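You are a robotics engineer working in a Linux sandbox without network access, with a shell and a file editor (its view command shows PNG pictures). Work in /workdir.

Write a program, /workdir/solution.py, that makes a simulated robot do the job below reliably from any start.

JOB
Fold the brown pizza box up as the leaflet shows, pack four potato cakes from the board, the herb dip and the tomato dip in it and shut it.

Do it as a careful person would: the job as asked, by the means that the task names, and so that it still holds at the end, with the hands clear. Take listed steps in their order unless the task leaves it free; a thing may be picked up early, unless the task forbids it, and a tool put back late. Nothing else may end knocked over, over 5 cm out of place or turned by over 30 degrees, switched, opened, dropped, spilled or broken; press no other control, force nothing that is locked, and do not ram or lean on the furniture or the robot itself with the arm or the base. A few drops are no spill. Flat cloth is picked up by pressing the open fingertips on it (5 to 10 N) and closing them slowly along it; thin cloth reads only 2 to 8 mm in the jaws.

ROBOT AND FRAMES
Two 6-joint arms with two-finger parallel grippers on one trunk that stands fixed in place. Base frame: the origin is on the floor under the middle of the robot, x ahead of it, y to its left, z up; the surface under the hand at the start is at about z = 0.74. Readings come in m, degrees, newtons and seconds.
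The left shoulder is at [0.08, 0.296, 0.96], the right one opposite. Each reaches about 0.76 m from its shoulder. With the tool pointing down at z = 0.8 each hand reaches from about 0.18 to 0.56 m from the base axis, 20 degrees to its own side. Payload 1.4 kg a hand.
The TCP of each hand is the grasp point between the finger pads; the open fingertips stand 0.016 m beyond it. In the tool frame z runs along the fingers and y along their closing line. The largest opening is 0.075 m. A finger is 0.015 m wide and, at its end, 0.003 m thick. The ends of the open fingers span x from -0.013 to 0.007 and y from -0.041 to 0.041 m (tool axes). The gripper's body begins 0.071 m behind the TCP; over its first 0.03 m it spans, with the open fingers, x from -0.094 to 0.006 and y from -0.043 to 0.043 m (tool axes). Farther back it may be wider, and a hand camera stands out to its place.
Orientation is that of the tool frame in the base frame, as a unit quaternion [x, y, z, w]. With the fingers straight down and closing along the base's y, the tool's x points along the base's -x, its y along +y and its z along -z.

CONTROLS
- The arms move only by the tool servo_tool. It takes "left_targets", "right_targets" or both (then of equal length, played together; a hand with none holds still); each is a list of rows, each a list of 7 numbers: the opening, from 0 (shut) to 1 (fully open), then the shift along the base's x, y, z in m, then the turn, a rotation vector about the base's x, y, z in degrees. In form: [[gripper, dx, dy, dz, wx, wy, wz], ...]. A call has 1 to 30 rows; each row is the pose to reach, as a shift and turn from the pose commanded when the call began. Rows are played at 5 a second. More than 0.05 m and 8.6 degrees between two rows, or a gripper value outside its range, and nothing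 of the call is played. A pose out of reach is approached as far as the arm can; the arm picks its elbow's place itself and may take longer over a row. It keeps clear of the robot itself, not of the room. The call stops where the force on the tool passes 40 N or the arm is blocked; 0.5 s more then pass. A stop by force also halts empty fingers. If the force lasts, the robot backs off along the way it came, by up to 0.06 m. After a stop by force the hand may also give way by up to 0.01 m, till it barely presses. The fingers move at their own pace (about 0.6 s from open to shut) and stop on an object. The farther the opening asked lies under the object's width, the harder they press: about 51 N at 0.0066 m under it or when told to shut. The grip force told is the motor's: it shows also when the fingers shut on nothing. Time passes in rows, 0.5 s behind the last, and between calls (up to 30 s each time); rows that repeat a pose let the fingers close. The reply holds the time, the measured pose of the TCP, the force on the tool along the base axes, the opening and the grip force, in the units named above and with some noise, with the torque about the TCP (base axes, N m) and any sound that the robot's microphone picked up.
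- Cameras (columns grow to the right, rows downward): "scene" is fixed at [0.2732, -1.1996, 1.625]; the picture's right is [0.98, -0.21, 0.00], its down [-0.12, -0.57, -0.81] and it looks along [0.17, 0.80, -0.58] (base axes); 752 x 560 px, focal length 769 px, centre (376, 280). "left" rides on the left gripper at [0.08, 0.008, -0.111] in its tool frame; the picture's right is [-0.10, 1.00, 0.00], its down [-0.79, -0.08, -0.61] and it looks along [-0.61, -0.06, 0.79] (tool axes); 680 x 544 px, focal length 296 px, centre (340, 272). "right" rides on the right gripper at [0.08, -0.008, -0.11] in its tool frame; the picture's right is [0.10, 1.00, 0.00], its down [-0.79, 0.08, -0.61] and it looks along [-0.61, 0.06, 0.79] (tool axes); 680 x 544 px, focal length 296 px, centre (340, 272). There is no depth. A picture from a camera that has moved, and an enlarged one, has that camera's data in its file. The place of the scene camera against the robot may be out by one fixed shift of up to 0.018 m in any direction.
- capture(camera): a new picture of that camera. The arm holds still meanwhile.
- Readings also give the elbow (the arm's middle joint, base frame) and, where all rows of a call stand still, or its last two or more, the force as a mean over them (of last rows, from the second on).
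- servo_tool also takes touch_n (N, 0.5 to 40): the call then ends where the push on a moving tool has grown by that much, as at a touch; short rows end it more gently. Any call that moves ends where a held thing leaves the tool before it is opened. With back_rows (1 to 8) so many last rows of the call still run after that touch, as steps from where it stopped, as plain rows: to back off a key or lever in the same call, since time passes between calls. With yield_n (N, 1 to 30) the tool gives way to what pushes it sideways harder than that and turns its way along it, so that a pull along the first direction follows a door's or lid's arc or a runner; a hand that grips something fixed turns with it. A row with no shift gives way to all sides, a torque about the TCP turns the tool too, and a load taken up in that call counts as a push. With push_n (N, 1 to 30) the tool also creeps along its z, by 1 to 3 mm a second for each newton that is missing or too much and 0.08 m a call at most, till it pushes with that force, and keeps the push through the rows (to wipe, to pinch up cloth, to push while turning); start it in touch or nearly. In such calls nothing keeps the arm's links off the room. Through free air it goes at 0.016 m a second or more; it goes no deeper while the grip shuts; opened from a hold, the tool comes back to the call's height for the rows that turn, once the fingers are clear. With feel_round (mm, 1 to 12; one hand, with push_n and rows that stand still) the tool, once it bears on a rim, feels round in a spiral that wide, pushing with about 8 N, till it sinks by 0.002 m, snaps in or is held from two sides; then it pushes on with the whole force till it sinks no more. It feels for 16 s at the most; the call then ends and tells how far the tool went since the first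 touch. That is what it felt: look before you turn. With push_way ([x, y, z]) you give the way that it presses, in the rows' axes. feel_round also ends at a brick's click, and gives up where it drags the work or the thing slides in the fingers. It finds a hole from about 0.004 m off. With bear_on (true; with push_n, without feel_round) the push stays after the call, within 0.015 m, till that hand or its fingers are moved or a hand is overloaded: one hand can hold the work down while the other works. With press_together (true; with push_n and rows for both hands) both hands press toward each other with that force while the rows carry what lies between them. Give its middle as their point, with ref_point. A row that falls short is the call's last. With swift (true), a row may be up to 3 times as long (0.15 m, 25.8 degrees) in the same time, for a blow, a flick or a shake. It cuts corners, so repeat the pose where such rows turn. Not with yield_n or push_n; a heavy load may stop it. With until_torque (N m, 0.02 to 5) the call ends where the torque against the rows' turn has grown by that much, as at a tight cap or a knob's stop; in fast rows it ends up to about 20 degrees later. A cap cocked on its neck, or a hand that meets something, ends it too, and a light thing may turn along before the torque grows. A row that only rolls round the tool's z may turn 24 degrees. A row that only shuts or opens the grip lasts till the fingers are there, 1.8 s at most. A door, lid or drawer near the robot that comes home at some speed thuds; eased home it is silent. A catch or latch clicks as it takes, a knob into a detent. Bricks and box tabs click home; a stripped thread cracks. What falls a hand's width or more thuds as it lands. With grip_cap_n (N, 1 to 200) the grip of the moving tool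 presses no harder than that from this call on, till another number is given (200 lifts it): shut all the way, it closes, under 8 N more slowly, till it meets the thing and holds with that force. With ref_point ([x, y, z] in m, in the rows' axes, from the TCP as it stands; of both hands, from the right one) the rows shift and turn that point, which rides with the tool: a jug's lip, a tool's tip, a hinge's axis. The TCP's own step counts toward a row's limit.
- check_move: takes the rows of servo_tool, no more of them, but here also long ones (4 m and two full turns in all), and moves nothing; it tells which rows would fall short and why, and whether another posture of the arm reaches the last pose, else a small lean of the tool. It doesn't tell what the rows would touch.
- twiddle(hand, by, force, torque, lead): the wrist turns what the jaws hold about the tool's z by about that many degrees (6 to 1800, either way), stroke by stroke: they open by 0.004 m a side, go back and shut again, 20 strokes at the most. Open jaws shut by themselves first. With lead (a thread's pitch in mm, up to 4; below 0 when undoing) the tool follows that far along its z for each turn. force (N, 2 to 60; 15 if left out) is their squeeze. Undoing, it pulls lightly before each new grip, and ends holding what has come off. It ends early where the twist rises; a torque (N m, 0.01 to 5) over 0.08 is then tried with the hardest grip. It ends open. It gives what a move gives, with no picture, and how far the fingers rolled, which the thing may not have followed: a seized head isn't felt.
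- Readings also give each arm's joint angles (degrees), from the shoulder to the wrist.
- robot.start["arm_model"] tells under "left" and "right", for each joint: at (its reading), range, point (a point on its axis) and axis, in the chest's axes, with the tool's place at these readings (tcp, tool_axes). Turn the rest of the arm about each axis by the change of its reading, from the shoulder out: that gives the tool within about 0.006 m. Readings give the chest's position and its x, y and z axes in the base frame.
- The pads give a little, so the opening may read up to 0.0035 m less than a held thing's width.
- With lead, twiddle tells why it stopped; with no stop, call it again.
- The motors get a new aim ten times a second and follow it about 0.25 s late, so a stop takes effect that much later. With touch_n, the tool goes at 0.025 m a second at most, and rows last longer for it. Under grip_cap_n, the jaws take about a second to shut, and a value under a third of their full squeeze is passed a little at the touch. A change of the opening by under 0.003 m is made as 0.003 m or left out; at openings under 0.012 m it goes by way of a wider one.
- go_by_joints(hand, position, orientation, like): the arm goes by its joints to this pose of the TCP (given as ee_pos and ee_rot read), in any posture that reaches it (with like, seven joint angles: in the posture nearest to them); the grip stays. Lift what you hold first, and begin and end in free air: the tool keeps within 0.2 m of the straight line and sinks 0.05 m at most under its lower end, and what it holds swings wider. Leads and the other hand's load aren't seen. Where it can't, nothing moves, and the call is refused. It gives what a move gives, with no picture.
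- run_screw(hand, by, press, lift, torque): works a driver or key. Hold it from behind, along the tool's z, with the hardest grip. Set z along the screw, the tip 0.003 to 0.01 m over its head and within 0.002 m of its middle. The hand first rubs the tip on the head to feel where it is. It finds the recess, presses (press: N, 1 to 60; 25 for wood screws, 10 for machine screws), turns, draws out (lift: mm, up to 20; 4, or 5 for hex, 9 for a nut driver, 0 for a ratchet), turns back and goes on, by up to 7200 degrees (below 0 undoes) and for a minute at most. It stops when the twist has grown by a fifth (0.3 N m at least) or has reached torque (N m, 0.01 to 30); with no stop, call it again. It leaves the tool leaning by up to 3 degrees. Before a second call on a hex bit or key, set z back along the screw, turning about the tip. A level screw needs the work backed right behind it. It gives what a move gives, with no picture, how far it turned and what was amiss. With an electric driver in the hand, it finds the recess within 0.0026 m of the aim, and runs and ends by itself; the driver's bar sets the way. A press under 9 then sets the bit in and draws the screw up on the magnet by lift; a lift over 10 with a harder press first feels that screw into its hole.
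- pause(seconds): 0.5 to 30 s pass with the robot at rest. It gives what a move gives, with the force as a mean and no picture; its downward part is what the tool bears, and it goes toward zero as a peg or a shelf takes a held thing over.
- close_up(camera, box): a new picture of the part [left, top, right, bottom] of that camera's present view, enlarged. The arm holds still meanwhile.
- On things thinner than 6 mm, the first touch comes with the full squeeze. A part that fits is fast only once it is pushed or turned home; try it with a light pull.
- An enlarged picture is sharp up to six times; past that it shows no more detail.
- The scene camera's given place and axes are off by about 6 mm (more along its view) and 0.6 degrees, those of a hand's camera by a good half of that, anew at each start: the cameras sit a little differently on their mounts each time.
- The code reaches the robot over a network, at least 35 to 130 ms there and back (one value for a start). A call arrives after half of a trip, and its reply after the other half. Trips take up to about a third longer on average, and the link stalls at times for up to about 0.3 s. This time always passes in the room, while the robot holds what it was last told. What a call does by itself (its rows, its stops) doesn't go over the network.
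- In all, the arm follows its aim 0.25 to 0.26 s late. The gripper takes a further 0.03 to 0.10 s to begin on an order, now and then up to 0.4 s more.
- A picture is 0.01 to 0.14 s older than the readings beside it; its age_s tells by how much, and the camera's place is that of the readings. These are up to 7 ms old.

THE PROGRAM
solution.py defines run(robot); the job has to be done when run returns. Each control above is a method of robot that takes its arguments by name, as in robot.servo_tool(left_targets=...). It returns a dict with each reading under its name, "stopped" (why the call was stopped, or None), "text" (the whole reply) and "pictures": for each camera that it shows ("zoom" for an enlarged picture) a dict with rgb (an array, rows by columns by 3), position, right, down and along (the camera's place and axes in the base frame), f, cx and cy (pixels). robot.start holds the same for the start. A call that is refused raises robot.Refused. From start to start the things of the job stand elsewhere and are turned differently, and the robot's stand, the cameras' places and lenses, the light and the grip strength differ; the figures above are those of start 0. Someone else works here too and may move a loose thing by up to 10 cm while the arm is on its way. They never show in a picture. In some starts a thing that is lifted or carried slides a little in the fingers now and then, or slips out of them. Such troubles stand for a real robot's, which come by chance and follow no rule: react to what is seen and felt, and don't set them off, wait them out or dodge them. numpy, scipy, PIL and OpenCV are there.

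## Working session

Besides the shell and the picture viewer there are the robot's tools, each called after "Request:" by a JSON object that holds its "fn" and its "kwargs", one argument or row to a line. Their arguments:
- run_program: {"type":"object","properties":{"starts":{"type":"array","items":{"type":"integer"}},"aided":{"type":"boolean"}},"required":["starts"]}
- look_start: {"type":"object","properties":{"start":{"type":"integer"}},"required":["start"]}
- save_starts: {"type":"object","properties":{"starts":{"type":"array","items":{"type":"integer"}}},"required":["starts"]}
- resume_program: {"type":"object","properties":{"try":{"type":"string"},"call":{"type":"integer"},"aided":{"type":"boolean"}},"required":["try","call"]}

Start 0 reads:
clock: 0.0
left_ee_pos: [0.315, 0.2406, 0.9513]
left_ee_rot: [0.001, 1.0, 0.003, 0.003]
left_wrist_force: [0.5, 0.8, 0.2]
left_ft_torque: [0.0, -0.03, 0.03]
left_gripper_width: 0.0751
left_finger_force: 0.1
left_joint angles: [11.5, 7.3, 0.0, 103.3, 69.1, 90.4, 11.4]
left_elbow: [0.1121, 0.289, 1.2221]
right_ee_pos: [0.315, -0.1097, 0.9519]
right_ee_rot: [-0.007, 1.0, -0.001, 0.003]
right_wrist_force: [-0.4, -0.2, 0.5]
right_ft_torque: [0.01, -0.02, -0.02]
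right_gripper_width: 0.0751
right_finger_force: 0.0
right_joint angles: [32.7, 18.0, 0.0, 89.9, 71.7, 90.3, 31.9]
right_elbow: [0.146, -0.2449, 1.2109]
chest position: [-0.0, 0.0, 0.96]
chest axes: [[1.0, 0.0004, 0.0], [-0.0004, 1.0, 0.0], [0.0, 0.0, 1.0]]
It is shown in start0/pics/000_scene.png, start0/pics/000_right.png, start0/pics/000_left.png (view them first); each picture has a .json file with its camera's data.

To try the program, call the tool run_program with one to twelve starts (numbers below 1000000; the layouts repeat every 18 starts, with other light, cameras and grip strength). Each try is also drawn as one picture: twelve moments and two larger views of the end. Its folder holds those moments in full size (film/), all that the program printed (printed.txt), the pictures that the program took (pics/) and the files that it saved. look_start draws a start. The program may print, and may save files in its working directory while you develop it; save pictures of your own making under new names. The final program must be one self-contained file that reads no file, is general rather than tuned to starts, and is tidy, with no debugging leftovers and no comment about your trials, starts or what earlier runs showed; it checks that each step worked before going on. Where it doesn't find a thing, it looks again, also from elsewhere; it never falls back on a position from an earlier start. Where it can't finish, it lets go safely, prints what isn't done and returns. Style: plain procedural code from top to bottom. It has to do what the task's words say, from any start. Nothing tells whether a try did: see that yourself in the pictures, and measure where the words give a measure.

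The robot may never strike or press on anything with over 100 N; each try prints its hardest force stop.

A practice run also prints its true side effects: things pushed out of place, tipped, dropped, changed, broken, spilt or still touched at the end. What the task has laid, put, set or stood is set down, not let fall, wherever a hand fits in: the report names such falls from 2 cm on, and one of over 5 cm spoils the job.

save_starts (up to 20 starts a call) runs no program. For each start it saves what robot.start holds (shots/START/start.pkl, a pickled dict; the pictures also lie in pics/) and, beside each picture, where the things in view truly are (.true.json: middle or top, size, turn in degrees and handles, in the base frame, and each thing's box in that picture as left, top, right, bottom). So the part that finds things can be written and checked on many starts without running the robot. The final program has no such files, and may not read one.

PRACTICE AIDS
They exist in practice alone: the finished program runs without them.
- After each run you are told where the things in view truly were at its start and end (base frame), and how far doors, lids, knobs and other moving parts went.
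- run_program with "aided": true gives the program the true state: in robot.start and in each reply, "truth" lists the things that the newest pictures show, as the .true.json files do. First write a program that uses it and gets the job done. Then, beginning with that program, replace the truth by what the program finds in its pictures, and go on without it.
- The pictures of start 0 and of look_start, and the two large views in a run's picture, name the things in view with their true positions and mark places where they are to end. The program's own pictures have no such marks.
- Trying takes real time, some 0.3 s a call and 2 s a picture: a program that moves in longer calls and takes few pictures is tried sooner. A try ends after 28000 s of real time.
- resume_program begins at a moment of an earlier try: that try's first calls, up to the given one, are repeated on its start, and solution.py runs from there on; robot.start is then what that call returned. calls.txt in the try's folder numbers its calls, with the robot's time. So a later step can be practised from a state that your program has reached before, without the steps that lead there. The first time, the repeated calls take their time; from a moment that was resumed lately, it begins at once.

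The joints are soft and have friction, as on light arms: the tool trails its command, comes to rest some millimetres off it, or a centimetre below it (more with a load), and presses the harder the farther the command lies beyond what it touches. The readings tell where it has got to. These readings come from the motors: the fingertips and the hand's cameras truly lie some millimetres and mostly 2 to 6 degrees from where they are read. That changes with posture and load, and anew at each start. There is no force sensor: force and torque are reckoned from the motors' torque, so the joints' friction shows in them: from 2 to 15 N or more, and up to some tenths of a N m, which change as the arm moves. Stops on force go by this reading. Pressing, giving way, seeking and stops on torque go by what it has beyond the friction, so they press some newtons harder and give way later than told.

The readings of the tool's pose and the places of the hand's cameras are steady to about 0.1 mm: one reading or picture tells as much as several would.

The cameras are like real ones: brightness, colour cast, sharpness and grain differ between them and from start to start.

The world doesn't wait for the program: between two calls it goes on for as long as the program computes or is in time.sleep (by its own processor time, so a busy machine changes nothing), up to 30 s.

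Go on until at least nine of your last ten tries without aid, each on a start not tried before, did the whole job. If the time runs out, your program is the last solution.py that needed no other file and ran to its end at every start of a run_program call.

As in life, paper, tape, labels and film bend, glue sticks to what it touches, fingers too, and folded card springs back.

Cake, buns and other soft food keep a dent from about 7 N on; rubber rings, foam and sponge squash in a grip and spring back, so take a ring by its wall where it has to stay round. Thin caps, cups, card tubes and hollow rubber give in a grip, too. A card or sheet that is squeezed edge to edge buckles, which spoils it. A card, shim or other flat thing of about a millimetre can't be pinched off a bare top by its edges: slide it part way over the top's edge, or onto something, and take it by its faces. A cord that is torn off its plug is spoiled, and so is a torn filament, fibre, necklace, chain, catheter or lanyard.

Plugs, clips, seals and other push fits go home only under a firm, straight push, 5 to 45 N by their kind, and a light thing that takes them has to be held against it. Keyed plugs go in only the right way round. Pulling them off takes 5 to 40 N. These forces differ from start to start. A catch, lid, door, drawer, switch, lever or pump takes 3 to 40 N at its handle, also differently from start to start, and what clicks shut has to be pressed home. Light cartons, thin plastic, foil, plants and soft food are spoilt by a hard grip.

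```bash
cd /workdir; ls -laR . | head -50; cat start0/pics/*.json; nproc; free -g; python3 -c "import cv2, scipy, numpy; print(cv2.__version__, scipy.__version__, numpy.__version__)"
```

```text
.:
total 16
drwxr-xr-x  4 agent agent 4096 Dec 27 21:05 .
drwxr-xr-x 22 root  root  4096 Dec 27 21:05 ..
drwxr-xr-x  2 agent agent 4096 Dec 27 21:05 pics
drwxr-xr-x  3 agent agent 4096 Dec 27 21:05 start0

./pics:
total 8
drwxr-xr-x 2 agent agent 4096 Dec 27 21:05 .
drwxr-xr-x 4 agent agent 4096 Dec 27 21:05 ..

./start0:
total 12
drwxr-xr-x 3 agent agent 4096 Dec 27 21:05 .
drwxr-xr-x 4 agent agent 4096 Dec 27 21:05 ..
drwxr-xr-x 2 agent agent 4096 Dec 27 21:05 pics

./start0/pics:
total 1740
drwxr-xr-x 2 agent agent   4096 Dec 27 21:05 .
drwxr-xr-x 3 agent agent   4096 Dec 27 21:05 ..
-rw-r--r-- 1 agent agent    198 Jan  1  1970 000_left.json
-rw-r--r-- 1 agent agent 485778 Jan  1  1970 000_left.png
-rw-r--r-- 1 agent agent    198 Jan  1  1970 000_right.json
-rw-r--r-- 1 agent agent 565264 Jan  1  1970 000_right.png
-rw-r--r-- 1 agent agent    197 Jan  1  1970 000_scene.json
-rw-r--r-- 1 agent agent 702083 Jan  1  1970 000_scene.png
{"position": [0.2335, 0.2472, 1.062], "right": [0.1003, 0.9949, 0.0053], "down": [0.7832, -0.0822, 0.6163], "along": [0.6136, -0.0577, -0.7875], "f": 296.1, "cx": 340.0, "cy": 272.0, "age_s": 0.048}{"position": [0.2356, -0.1188, 1.0614], "right": [-0.1102, 0.9939, -0.0026], "down": [0.782, 0.0883, 0.617], "along": [0.6136, 0.0659, -0.7869], "f": 296.1, "cx": 340.0, "cy": 272.0, "age_s": 0.032}{"position": [0.2732, -1.1996, 1.625], "right": [0.9779, -0.209, 0.0], "down": [-0.1214, -0.5679, -0.8141], "along": [0.1701, 0.7961, -0.5807], "f": 769.3, "cx": 376.0, "cy": 280.0, "age_s": 0.106}2
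               total        used        free      shared  buff/cache   available
Mem:               3           0           3           0           0           3
Swap:              0           0           0
4.12.0 1.16.1 2.3.5
```

View /workdir/start0/pics/000_scene.png

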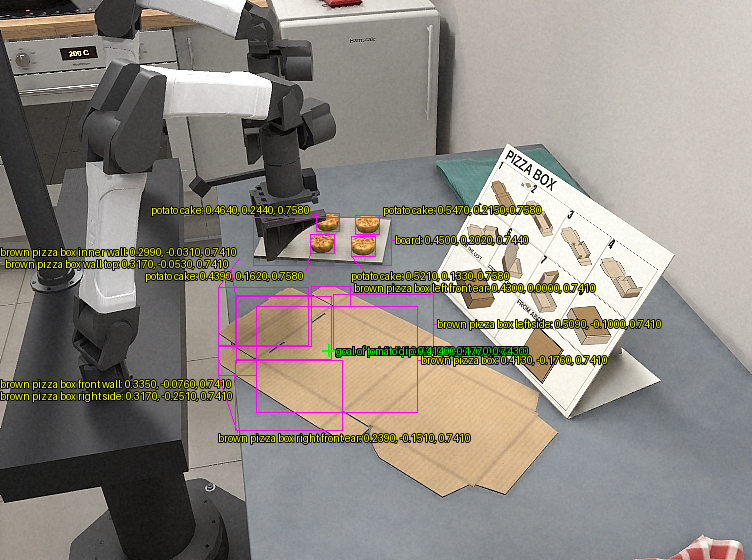

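View /workdir/start0/pics/000_right.png

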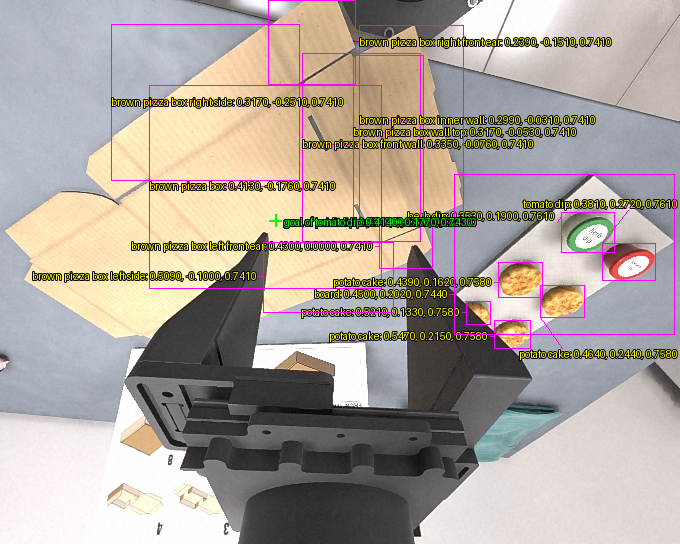

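View /workdir/start0/pics/000_left.png

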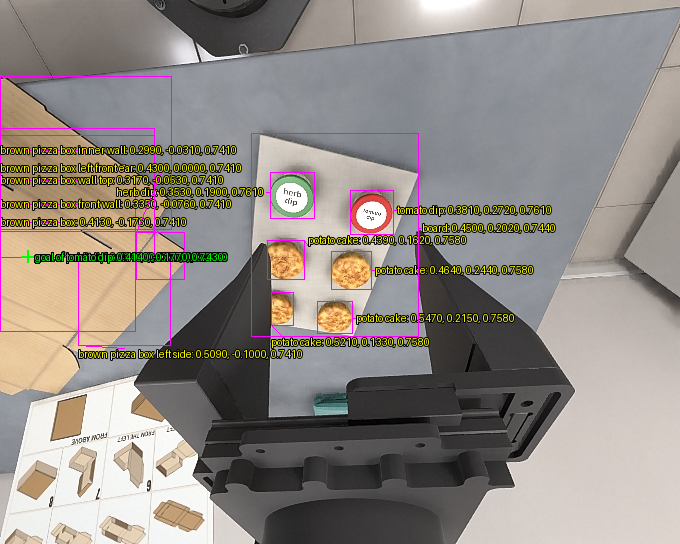

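Request:
{"fn": "save_starts", "kwargs": {
  "starts": [0,1,2,3,4,5,6,7,8,9,10,11,12,13,14,15,16,17]
}}

```text
shots/0: start.pkl, pics/000_scene.true.json, pics/000_right.true.json, pics/000_left.true.json
shots/1: start.pkl, pics/000_scene.true.json, pics/000_right.true.json, pics/000_left.true.json
shots/2: start.pkl, pics/000_scene.true.json, pics/000_right.true.json, pics/000_left.true.json
shots/3: start.pkl, pics/000_scene.true.json, pics/000_right.true.json, pics/000_left.true.json
shots/4: start.pkl, pics/000_scene.true.json, pics/000_right.true.json, pics/000_left.true.json
shots/5: start.pkl, pics/000_scene.true.json, pics/000_right.true.json, pics/000_left.true.json
shots/6: start.pkl, pics/000_scene.true.json, pics/000_right.true.json, pics/000_left.true.json
shots/7: start.pkl, pics/000_scene.true.json, pics/000_right.true.json, pics/000_left.true.json
shots/8: start.pkl, pics/000_scene.true.json, pics/000_right.true.json, pics/000_left.true.json
shots/9: start.pkl, pics/000_scene.true.json, pics/000_right.true.json, pics/000_left.true.json
shots/10: start.pkl, pics/000_scene.true.json, pics/000_right.true.json, pics/000_left.true.json
shots/11: start.pkl, pics/000_scene.true.json, pics/000_right.true.json, pics/000_left.true.json
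shots/12: start.pkl, pics/000_scene.true.json, pics/000_right.true.json, pics/000_left.true.json
shots/13: start.pkl, pics/000_scene.true.json, pics/000_right.true.json, pics/000_left.true.json
shots/14: start.pkl, pics/000_scene.true.json, pics/000_right.true.json, pics/000_left.true.json
shots/15: start.pkl, pics/000_scene.true.json, pics/000_right.true.json, pics/000_left.true.json
shots/16: start.pkl, pics/000_scene.true.json, pics/000_right.true.json, pics/000_left.true.json
shots/17: start.pkl, pics/000_scene.true.json, pics/000_right.true.json, pics/000_left.true.json
```

```bash
cd /workdir; ls -R shots/0; cat shots/0/pics/000_scene.true.json; echo; python3 -c "
import pickle
s=pickle.load(open('shots/0/start.pkl','rb'))
for k,v in s.items():
    if k=='pictures':
        for c,p in v.items(): print(c,{a:(b if a!='rgb' else b.shape) for a,b in p.items()})
    else: print(k,repr(v))
"
```

```text
shots/0:
pics
start.pkl

shots/0/pics:
000_left.json
000_left.png
000_left.true.json
000_right.json
000_right.png
000_right.true.json
000_scene.json
000_scene.png
000_scene.true.json
{"time_s": 0.0, "things": [{"name": "brown pizza box", "centre": [0.413, -0.176, 0.741], "size": [0.193, 0.203, 0.003], "yaw": -142.0, "tilt": 0, "foot_top_z": [0.74, 0.743], "box": [256, 306, 417, 412]}, {"name": "potato cake", "centre": [0.521, 0.133, 0.758], "size": [0.05, 0.05, 0.021], "yaw": -109.0, "tilt": 0, "foot_top_z": [0.748, 0.769], "box": [351, 236, 375, 256]}, {"name": "brown pizza box inside", "top": [0.414, -0.177, 0.743], "size": [0.166, 0.166], "yaw": -142.0}, {"name": "potato cake", "centre": [0.547, 0.215, 0.758], "size": [0.05, 0.05, 0.021], "yaw": -39.0, "tilt": 0, "foot_top_z": [0.748, 0.769], "box": [355, 215, 379, 234]}, {"name": "potato cake", "centre": [0.464, 0.244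, 0.758], "size": [0.05, 0.05, 0.021], "yaw": 101.0, "tilt": 0, "foot_top_z": [0.748, 0.769], "box": [316, 213, 339, 231]}, {"name": "potato cake", "centre": [0.439, 0.162, 0.758], "size": [0.05, 0.05, 0.021], "yaw": 31.0, "tilt": 0, "foot_top_z": [0.748, 0.769], "box": [310, 234, 334, 253]}, {"name": "herb dip", "centre": [0.353, 0.19, 0.761], "size": [0.046, 0.046, 0.026], "yaw": 71.0, "tilt": 0, "foot_top_z": [0.748, 0.774]}, {"name": "tomato dip", "centre": [0.381, 0.272, 0.761], "size": [0.046, 0.046, 0.026], "yaw": 71.0, "tilt": 0, "foot_top_z": [0.748, 0.774]}, {"name": "brown pizza box front wall", "centre": [0.335, -0.076, 0.741], "moves": "turns", "axis": [0.79, 0.62, 0.0], "pivot": [0.35, -0.096, 0.741], "now": -0.0, "shut_open": [90.0, 0.0], "box": [236, 296, 331, 359]}, {"name": "brown pizza box wall top", "centre": [0.317, -0.053, 0.741], "moves": "turns", "axis": [0.79, 0.62, 0.0], "pivot": [0.319, -0.056, 0.741], "now": -0.0, "shut_open": [90.0, 0.0], "box": [235, 295, 311, 346]}, {"name": "brown pizza box inner wall", "centre": [0.299, -0.031, 0.741], "handles": [[0.289, -0.017, 0.741]], "moves": "turns", "axis": [0.79, 0.62, 0.0], "pivot": [0.315, -0.05, 0.741], "now": 0.0, "shut_open": [90.0, 0.0], "box": [218, 287, 308, 345]}, {"name": "brown pizza box right front ear", "centre": [0.239, -0.151, 0.741], "handles": [[0.228, -0.13, 0.741]], "moves": "turns", "axis": [0.79, 0.62, 0.0], "pivot": [0.256, -0.174, 0.741], "now": -0.0, "shut_open": [90.0, 0.0], "box": [218, 346, 256, 375]}, {"name": "board", "centre": [0.45, 0.202, 0.744], "size": [0.17, 0.27, 0.008], "yaw": 71.0, "tilt": 0, "foot_top_z": [0.74, 0.748], "box": [253, 217, 391, 265]}, {"name": "brown pizza box right side", "centre": [0.317, -0.251, 0.741], "moves": "turns", "axis": [-0.62, 0.79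, 0.0], "pivot": [0.338, -0.235, 0.741], "now": 0.0, "shut_open": [90.0, 0.0], "box": [235, 360, 342, 430]}, {"name": "brown pizza box left front ear", "centre": [0.43, 0.0, 0.741], "handles": [[0.408, 0.012, 0.741]], "moves": "turns", "axis": [0.79, 0.62, 0.0], "pivot": [0.449, -0.022, 0.741], "now": -0.0, "shut_open": [90.0, 0.0], "box": [311, 286, 350, 306]}, {"name": "brown pizza box left side", "centre": [0.509, -0.1, 0.741], "moves": "turns", "axis": [0.62, -0.79, 0.0], "pivot": [0.489, -0.116, 0.741], "now": 0.0, "shut_open": [90.0, 0.0], "box": [333, 294, 433, 349]}]}
stopped None
text 'clock: 0.0\nleft_ee_pos: [0.315, 0.2406, 0.9513]\nleft_ee_rot: [0.001, 1.0, 0.003, 0.003]\nleft_wrist_force: [0.5, 0.8, 0.2]\nleft_ft_torque: [0.0, -0.03, 0.03]\nleft_gripper_width: 0.0751\nleft_finger_force: 0.1\nleft_joint angles: [11.5, 7.3, 0.0, 103.3, 69.1, 90.4, 11.4]\nleft_elbow: [0.1121, 0.289, 1.2221]\nright_ee_pos: [0.315, -0.1097, 0.9519]\nright_ee_rot: [-0.007, 1.0, -0.001, 0.003]\nright_wrist_force: [-0.4, -0.2, 0.5]\nright_ft_torque: [0.01, -0.02, -0.02]\nright_gripper_width: 0.0751\nright_finger_force: 0.0\nright_joint angles: [32.7, 18.0, 0.0, 89.9, 71.7, 90.3, 31.9]\nright_elbow: [0.146, -0.2449, 1.2109]\nchest position: [-0.0, 0.0, 0.96]\nchest axes: [[1.0, 0.0004, 0.0], [-0.0004, 1.0, 0.0], [0.0, 0.0, 1.0]]'
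clock 0.0
left_ee_pos [0.315, 0.2406, 0.9513]
left_ee_rot [0.001, 1.0, 0.003, 0.003]
left_wrist_force [0.5, 0.8, 0.2]
left_ft_torque [0.0, -0.03, 0.03]
left_gripper_width 0.0751
left_finger_force 0.1
left_joint angles [11.5, 7.3, 0.0, 103.3, 69.1, 90.4, 11.4]
left_elbow [0.1121, 0.289, 1.2221]
right_ee_pos [0.315, -0.1097, 0.9519]
right_ee_rot [-0.007, 1.0, -0.001, 0.003]
right_wrist_force [-0.4, -0.2, 0.5]
right_ft_torque [0.01, -0.02, -0.02]
right_gripper_width 0.0751
right_finger_force 0.0
right_joint angles [32.7, 18.0, 0.0, 89.9, 71.7, 90.3, 31.9]
right_elbow [0.146, -0.2449, 1.2109]
chest position [-0.0, 0.0, 0.96]
chest axes [[1.0, 0.0004, 0.0], [-0.0004, 1.0, 0.0], [0.0, 0.0, 1.0]]
scene {'position': array([ 0.2732, -1.1996,  1.625 ]), 'right': array([ 0.9779, -0.209 ,  0.    ]), 'down': array([-0.1214, -0.5679, -0.8141]), 'along': array([ 0.1701,  0.7961, -0.5807]), 'f': 769.3, 'cx': 376.0, 'cy': 280.0, 'age_s': 0.106, 'rgb': (560, 752, 3)}
right {'position': array([ 0.2356, -0.1188,  1.0614]), 'right': array([-0.1102,  0.9939, -0.0026]), 'down': array([0.782 , 0.0883, 0.617 ]), 'along': array([ 0.6136,  0.0659, -0.7869]), 'f': 296.1, 'cx': 340.0, 'cy': 272.0, 'age_s': 0.032, 'rgb': (544, 680, 3)}
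left {'position': array([0.2335, 0.2472, 1.062 ]), 'right': array([0.1003, 0.9949, 0.0053]), 'down': array([ 0.7832, -0.0822,  0.6163]), 'along': array([ 0.6136, -0.0577, -0.7875]), 'f': 296.1, 'cx': 340.0, 'cy': 272.0, 'age_s': 0.048, 'rgb': (544, 680, 3)}
arm_model {'left': {'at': [11.51, 7.25, 0.0, 103.33, 69.15, 90.39, 11.38], 'range': [[-148.0, 173.0], [-88.0, 118.0], [0.0, 0.0], [2.0, 175.0], [-88.0, 88.0], [2.0, 178.0], [-118.0, 118.0]], 'point': [[0.06, 0.3, -0.0409], [0.0796, 0.296, 0.0], [0.0796, 0.296, 0.0], [0.1123, 0.2893, 0.2619], [0.3577, 0.2393, 0.2319], [0.3967, 0.2314, 0.1581], [0.3582, 0.2395, 0.1226]], 'axis': [[0.0, 0.0, -1.0], [0.1996, 0.9799, 0.0], [0.0, 0.0, 0.0], [0.1996, 0.9799, 0.0], [0.1996, 0.9799, 0.0], [0.9799, -0.1996, 0.0047], [-0.0059, -0.0058, 1.0]], 'slides': [False, False, False, False, False, False, False], 'tcp': [0.315, 0.2404, -0.0086], 'tool_axes': [[-1.0, 0.0024, -0.0059], [0.0023, 1.0, 0.0058], [0.0059, 0.0058, -1.0]]}, 'right': {'at': [32.67, 18.05, 0.0, 89.91, 71.74, 90.26, 31.92], 'range': [[-148.0, 173.0], [-88.0, 118.0], [0.0, 0.0], [2.0, 175.0], [-88.0, 88.0], [2.0, 178.0], [-118.0, 118.0]], 'point': [[0.06, -0.3, -0.0409], [0.0768, -0.2892, 0.0], [0.0768, -0.2892, 0.0], [0.1457, -0.245, 0.251], [0.3574, -0.1092, 0.2326], [0.391, -0.0877, 0.1588], [0.358, -0.1091, 0.1233]], 'axis': [[0.0, 0.0, 1.0], [-0.5398, 0.8418, 0.0], [0.0, 0.0, 0.0], [-0.5398, 0.8418, 0.0], [-0.5398, 0.8418, 0.0], [-0.8418, -0.5398, -0.0053], [0.0069, -0.0009, -1.0]], 'slides': [False, False, False, False, False, False, False], 'tcp': [0.3149, -0.1098, -0.008], 'tool_axes': [[-0.9999, -0.0131, -0.0069], [-0.0131, 0.9999, -0.001], [0.0069, -0.0009, -1.0]]}}
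```

```bash
cd /workdir; mkdir -p v; python3 -c "
from PIL import Image
for g in range(3):
    W=Image.new('RGB',(752*3,560*2))
    for i in range(6):
        W.paste(Image.open(f'shots/{g*6+i}/pics/000_scene.png'),((i%3)*752,(i//3)*560))
    W.save(f'v/scenes{g}.png')
"
```

```text
(no output)
```

View /workdir/v/scenes0.png

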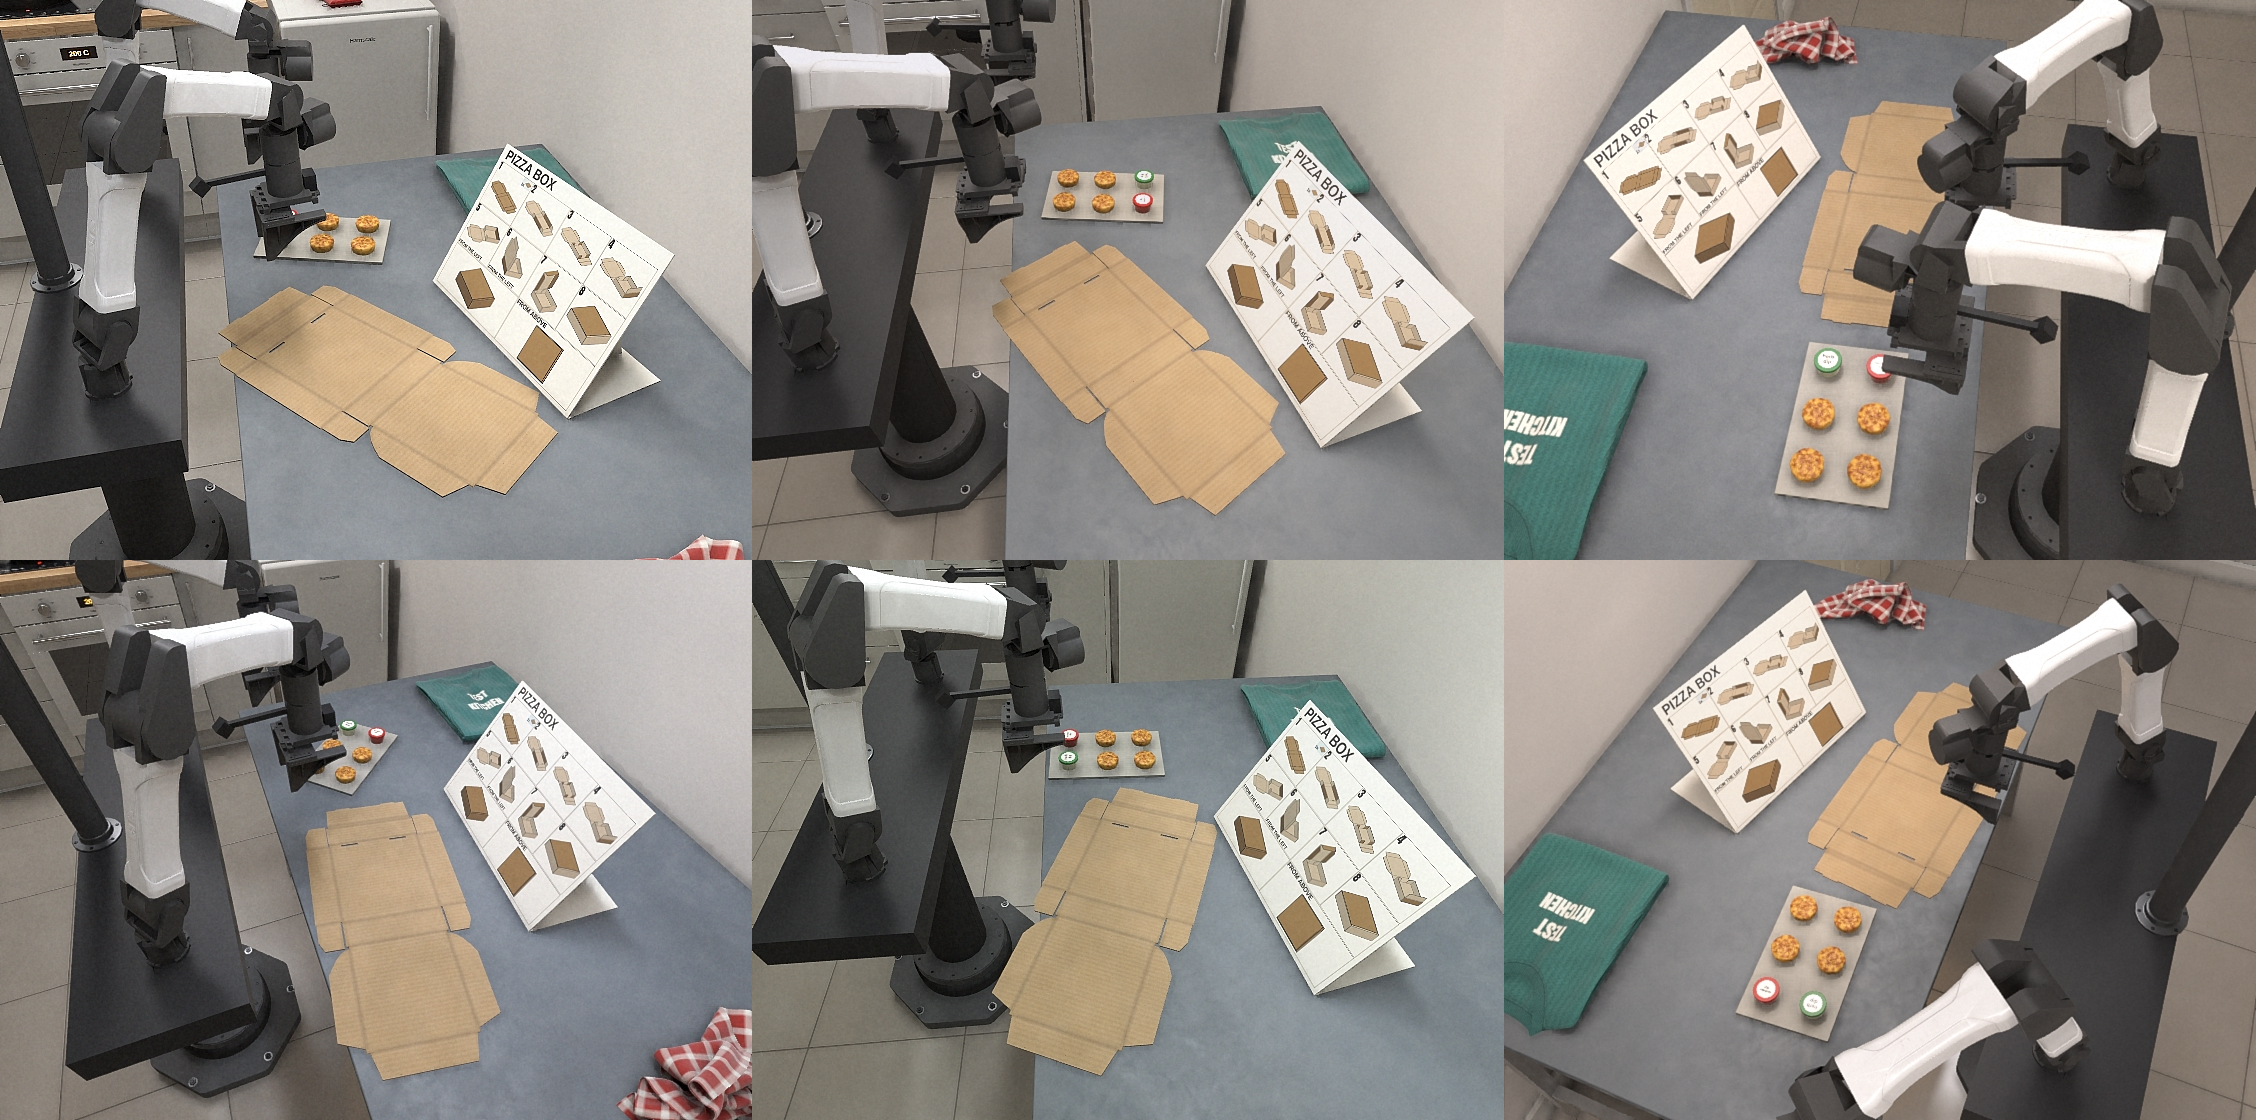

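View /workdir/v/scenes1.png

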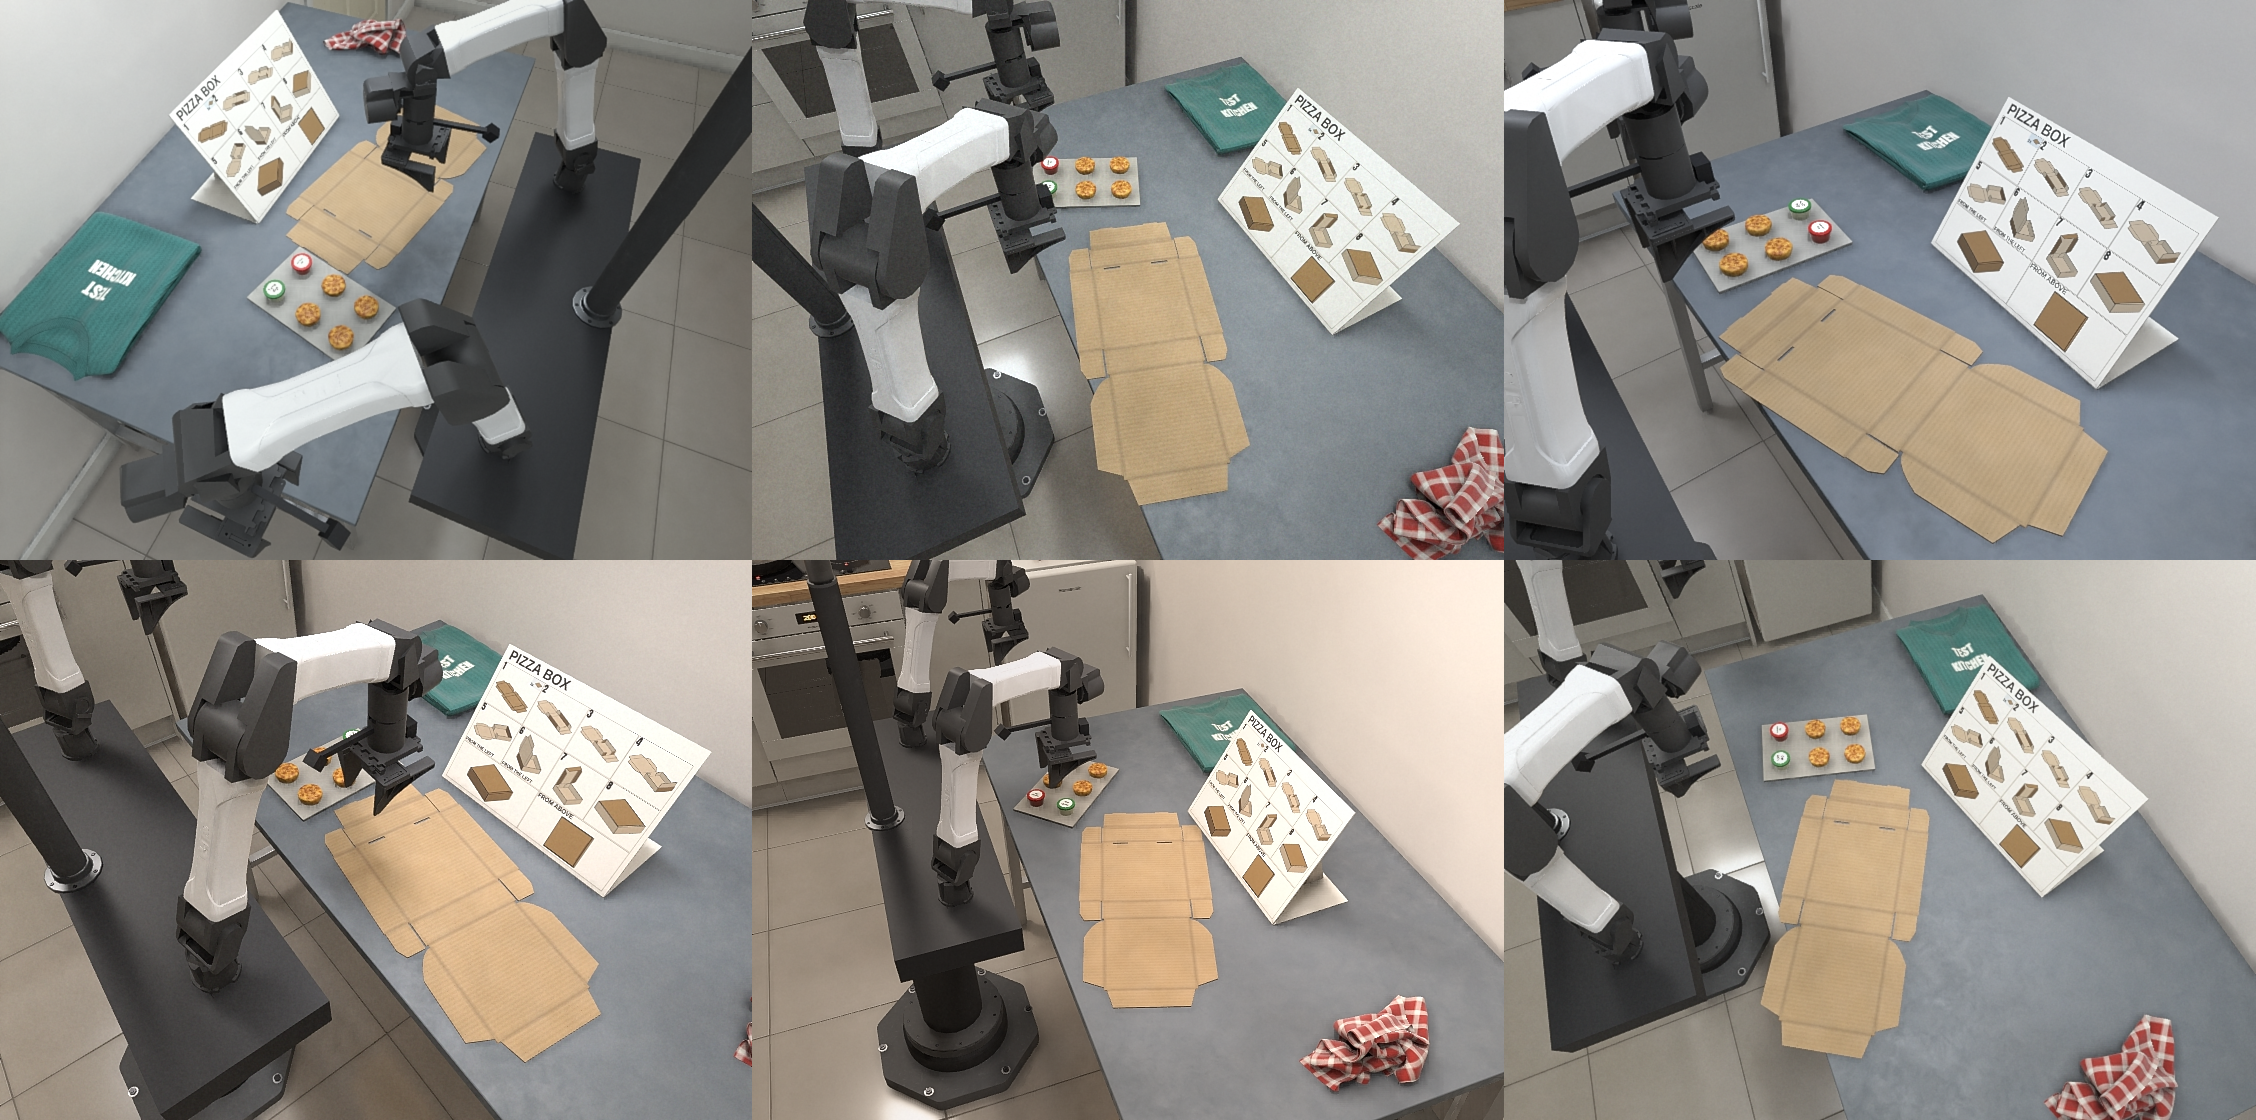

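View /workdir/v/scenes2.png

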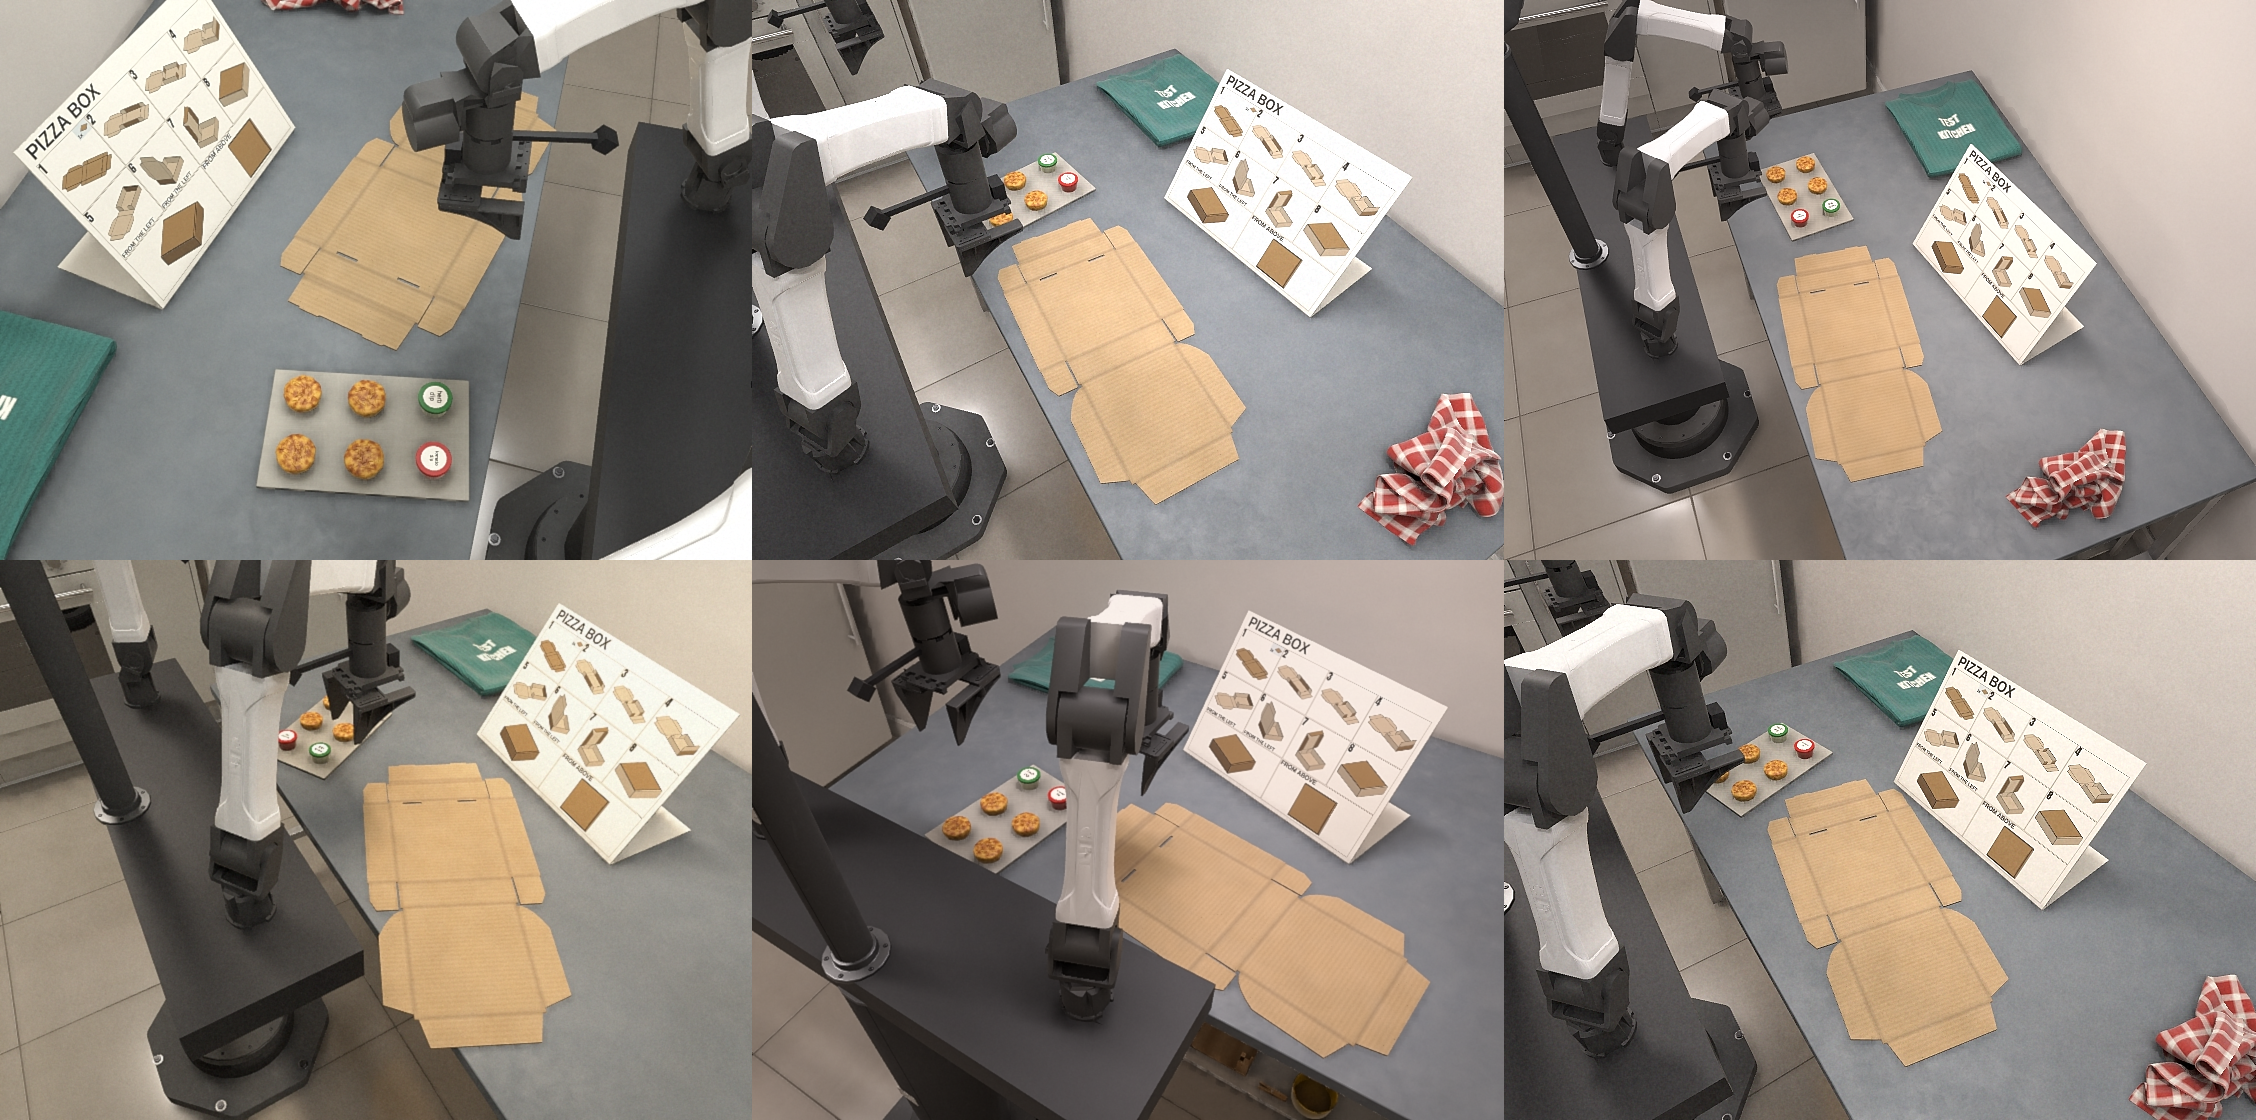

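```bash
cd /workdir; cat > solution.py <<'EOF'
import numpy as np
from PIL import Image
def run(robot):
    for i,b in enumerate([[420,80,720,400],[470,110,590,220],[560,160,700,290],[440,160,560,270],[530,210,660,330],[200,260,620,550]]):
        r=robot.close_up(camera="scene",box=b)
        print(r["text"][:400])
        Image.fromarray(r["pictures"]["zoom"]["rgb"]).save(f"z{i}.png")
EOF
python3 - <<'EOF'
import json,pickle
for s in range(18):
    T={}
    for c in ['scene','left','right']:
        for t in json.load(open(f'shots/{s}/pics/000_{c}.true.json'))['things']:
            T.setdefault(t['name'],t)
    st=pickle.load(open(f'shots/{s}/start.pkl','rb'))
    b=T['brown pizza box'];bd=T['board']
    print(s,b['centre'],b['size'],b['yaw'],'board',bd['centre'],bd['yaw'],'L',st['left_ee_pos'],'R',st['right_ee_pos'],st['chest position'], st['pictures']['scene']['position'])
print(T.keys())
EOF
```

```text
0 [0.413, -0.176, 0.741] [0.193, 0.203, 0.003] -142.0 board [0.45, 0.202, 0.744] 71.0 L [0.315, 0.2406, 0.9513] R [0.315, -0.1097, 0.9519] [-0.0, 0.0, 0.96] [ 0.2732 -1.1996  1.625 ]
1 [0.497, -0.201, 0.741] [0.193, 0.203, 0.003] -149.0 board [0.545, 0.163, 0.744] -100.0 L [0.3307, 0.2183, 0.9947] R [0.3073, -0.1272, 0.9515] [-0.0, -0.0, 0.96] [ 0.4694 -0.8503  1.5573]
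2 [0.472, -0.199, 0.741] [0.193, 0.203, 0.003] 180.0 board [0.487, 0.196, 0.744] -179.0 L [0.3294, 0.2166, 0.9794] R [0.2701, -0.0349, 0.9811] [-0.0001, 0.0002, 0.9598] [0.3578 0.7686 1.8299]
3 [0.457, -0.194, 0.741] [0.193, 0.203, 0.003] 170.0 board [0.516, 0.213, 0.744] -46.0 L [0.3082, 0.2502, 0.9508] R [0.3186, -0.092, 0.9757] [0.0, 0.0001, 0.9601] [ 0.2227 -0.7882  1.5226]
4 [0.509, -0.236, 0.741] [0.193, 0.203, 0.003] 158.0 board [0.48, 0.111, 0.744] 88.0 L [0.2909, 0.1631, 1.0188] R [0.306, -0.1282, 0.9525] [-0.0002, 0.0001, 0.9601] [ 0.4444 -0.8678  1.5123]Traceback (most recent call last):
  File "<stdin>", line 8, in <module>
KeyError: 'board'
```

Request:
{"fn": "run_program", "kwargs": {
  "starts": [8],
  "aided": true
}}

```text
start 8: the program ran to its end; ended at 2 s after 6 calls; force stops 0; side effects: none; picture: runs/002_start8/film.png
truly, at the start (base frame, m): brown pizza box middle [0.493, -0.147, 0.741], turned -161.0 degrees; potato cake middle [0.434, 0.154, 0.758], turned 156.0 degrees; brown pizza box inside top [0.493, -0.149, 0.743], turned -161.0 degrees; potato cake middle [0.524, 0.234, 0.758], turned -134.0 degrees; potato cake middle [0.522, 0.148, 0.758], turned -64.0 degrees; potato cake middle [0.438, 0.24, 0.758], turned 86.0 degrees; herb dip middle [0.615, 0.229, 0.761], turned -94.0 degrees; tomato dip middle [0.61, 0.143, 0.761], turned -94.0 degrees; brown pizza box right front ear middle [0.336, -0.066, 0.741], turned to -0.0 degrees (shut 90.0, open 0.0); brown pizza box right side middle [0.377, -0.187, 0.741], turned to 0.0 degrees (shut 90.0, open 0.0); brown pizza box wall top middle [0.442, 0.001, 0.741], turned to -0.0 degrees (shut 90.0, open 0.0); brown pizza box inner wall middle [0.433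, 0.027, 0.741], turned to 0.0 degrees (shut 90.0, open 0.0); brown pizza box front wall middle [0.452, -0.027, 0.741], turned to -0.0 degrees (shut 90.0, open 0.0); board middle [0.525, 0.191, 0.744], turned -94.0 degrees; brown pizza box right back ear middle [0.418, -0.307, 0.741], turned to 0.0 degrees (shut 90.0, open 0.0); brown pizza box left front ear middle [0.567, 0.013, 0.741], turned to -0.0 degrees (shut 90.0, open 0.0)
truly, at the end (base frame, m): brown pizza box middle [0.493, -0.147, 0.741], turned -161.0 degrees; potato cake middle [0.434, 0.154, 0.758], turned 156.0 degrees; brown pizza box inside top [0.493, -0.149, 0.743], turned -161.0 degrees; potato cake middle [0.524, 0.234, 0.758], turned -134.0 degrees; potato cake middle [0.522, 0.148, 0.758], turned -64.0 degrees; potato cake middle [0.438, 0.24, 0.758], turned 86.0 degrees; herb dip middle [0.615, 0.229, 0.761], turned -94.0 degrees; tomato dip middle [0.61, 0.143, 0.761], turned -94.0 degrees; brown pizza box right front ear middle [0.336, -0.066, 0.741], turned to -0.0 degrees (shut 90.0, open 0.0); brown pizza box right side middle [0.377, -0.187, 0.741], turned to 0.0 degrees (shut 90.0, open 0.0); brown pizza box wall top middle [0.442, 0.001, 0.741], turned to -0.0 degrees (shut 90.0, open 0.0); brown pizza box inner wall middle [0.433, 0.027, 0.741], turned to 0.0 degrees (shut 90.0, open 0.0); brown pizza box front wall middle [0.452, -0.027, 0.741], turned to -0.0 degrees (shut 90.0, open 0.0); board middle [0.525, 0.191, 0.744], turned -94.0 degrees; brown pizza box right back ear middle [0.418, -0.307, 0.741], turned to 0.0 degrees (shut 90.0, open 0.0); brown pizza box left front ear middle [0.567, 0.013, 0.741], turned to -0.0 degrees (shut 90.0, open 0.0)
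truly, parts that move: brown pizza box right front ear turns from 90 (shut) to 0 (open) degrees: -0 at the start, -0 to -0 on the way, -0 at the end; brown pizza box right side turns from 90 (shut) to 0 (open) degrees: 0 at the start, 0 to 0 on the way, 0 at the end; brown pizza box wall top turns from 90 (shut) to 0 (open) degrees: -0 at the start, -0 to -0 on the way, -0 at the end; brown pizza box inner wall turns from 90 (shut) to 0 (open) degrees: 0 at the start, 0 to 0 on the way, 0 at the end; brown pizza box front wall turns from 90 (shut) to 0 (open) degrees: -0 at the start, -0 to -0 on the way, -0 at the end; brown pizza box right back ear turns from 90 (shut) to 0 (open) degrees: 0 at the start, 0 to 0 on the way, 0 at the end; brown pizza box left front ear turns from 90 (shut) to 0 (open) degrees: -0 at the start, -0 to -0 on the way, -0 at the end
1.75 times; it has an f, cx and cy of its own
5.09 times; it has an f, cx and cy of its own
4.31 times; it has an f, cx and cy of its own
5.09 times; it has an f, cx and cy of its own
4.67 times; it has an f, cx and cy of its own
1.79 times; it has an f, cx and cy of its own
```

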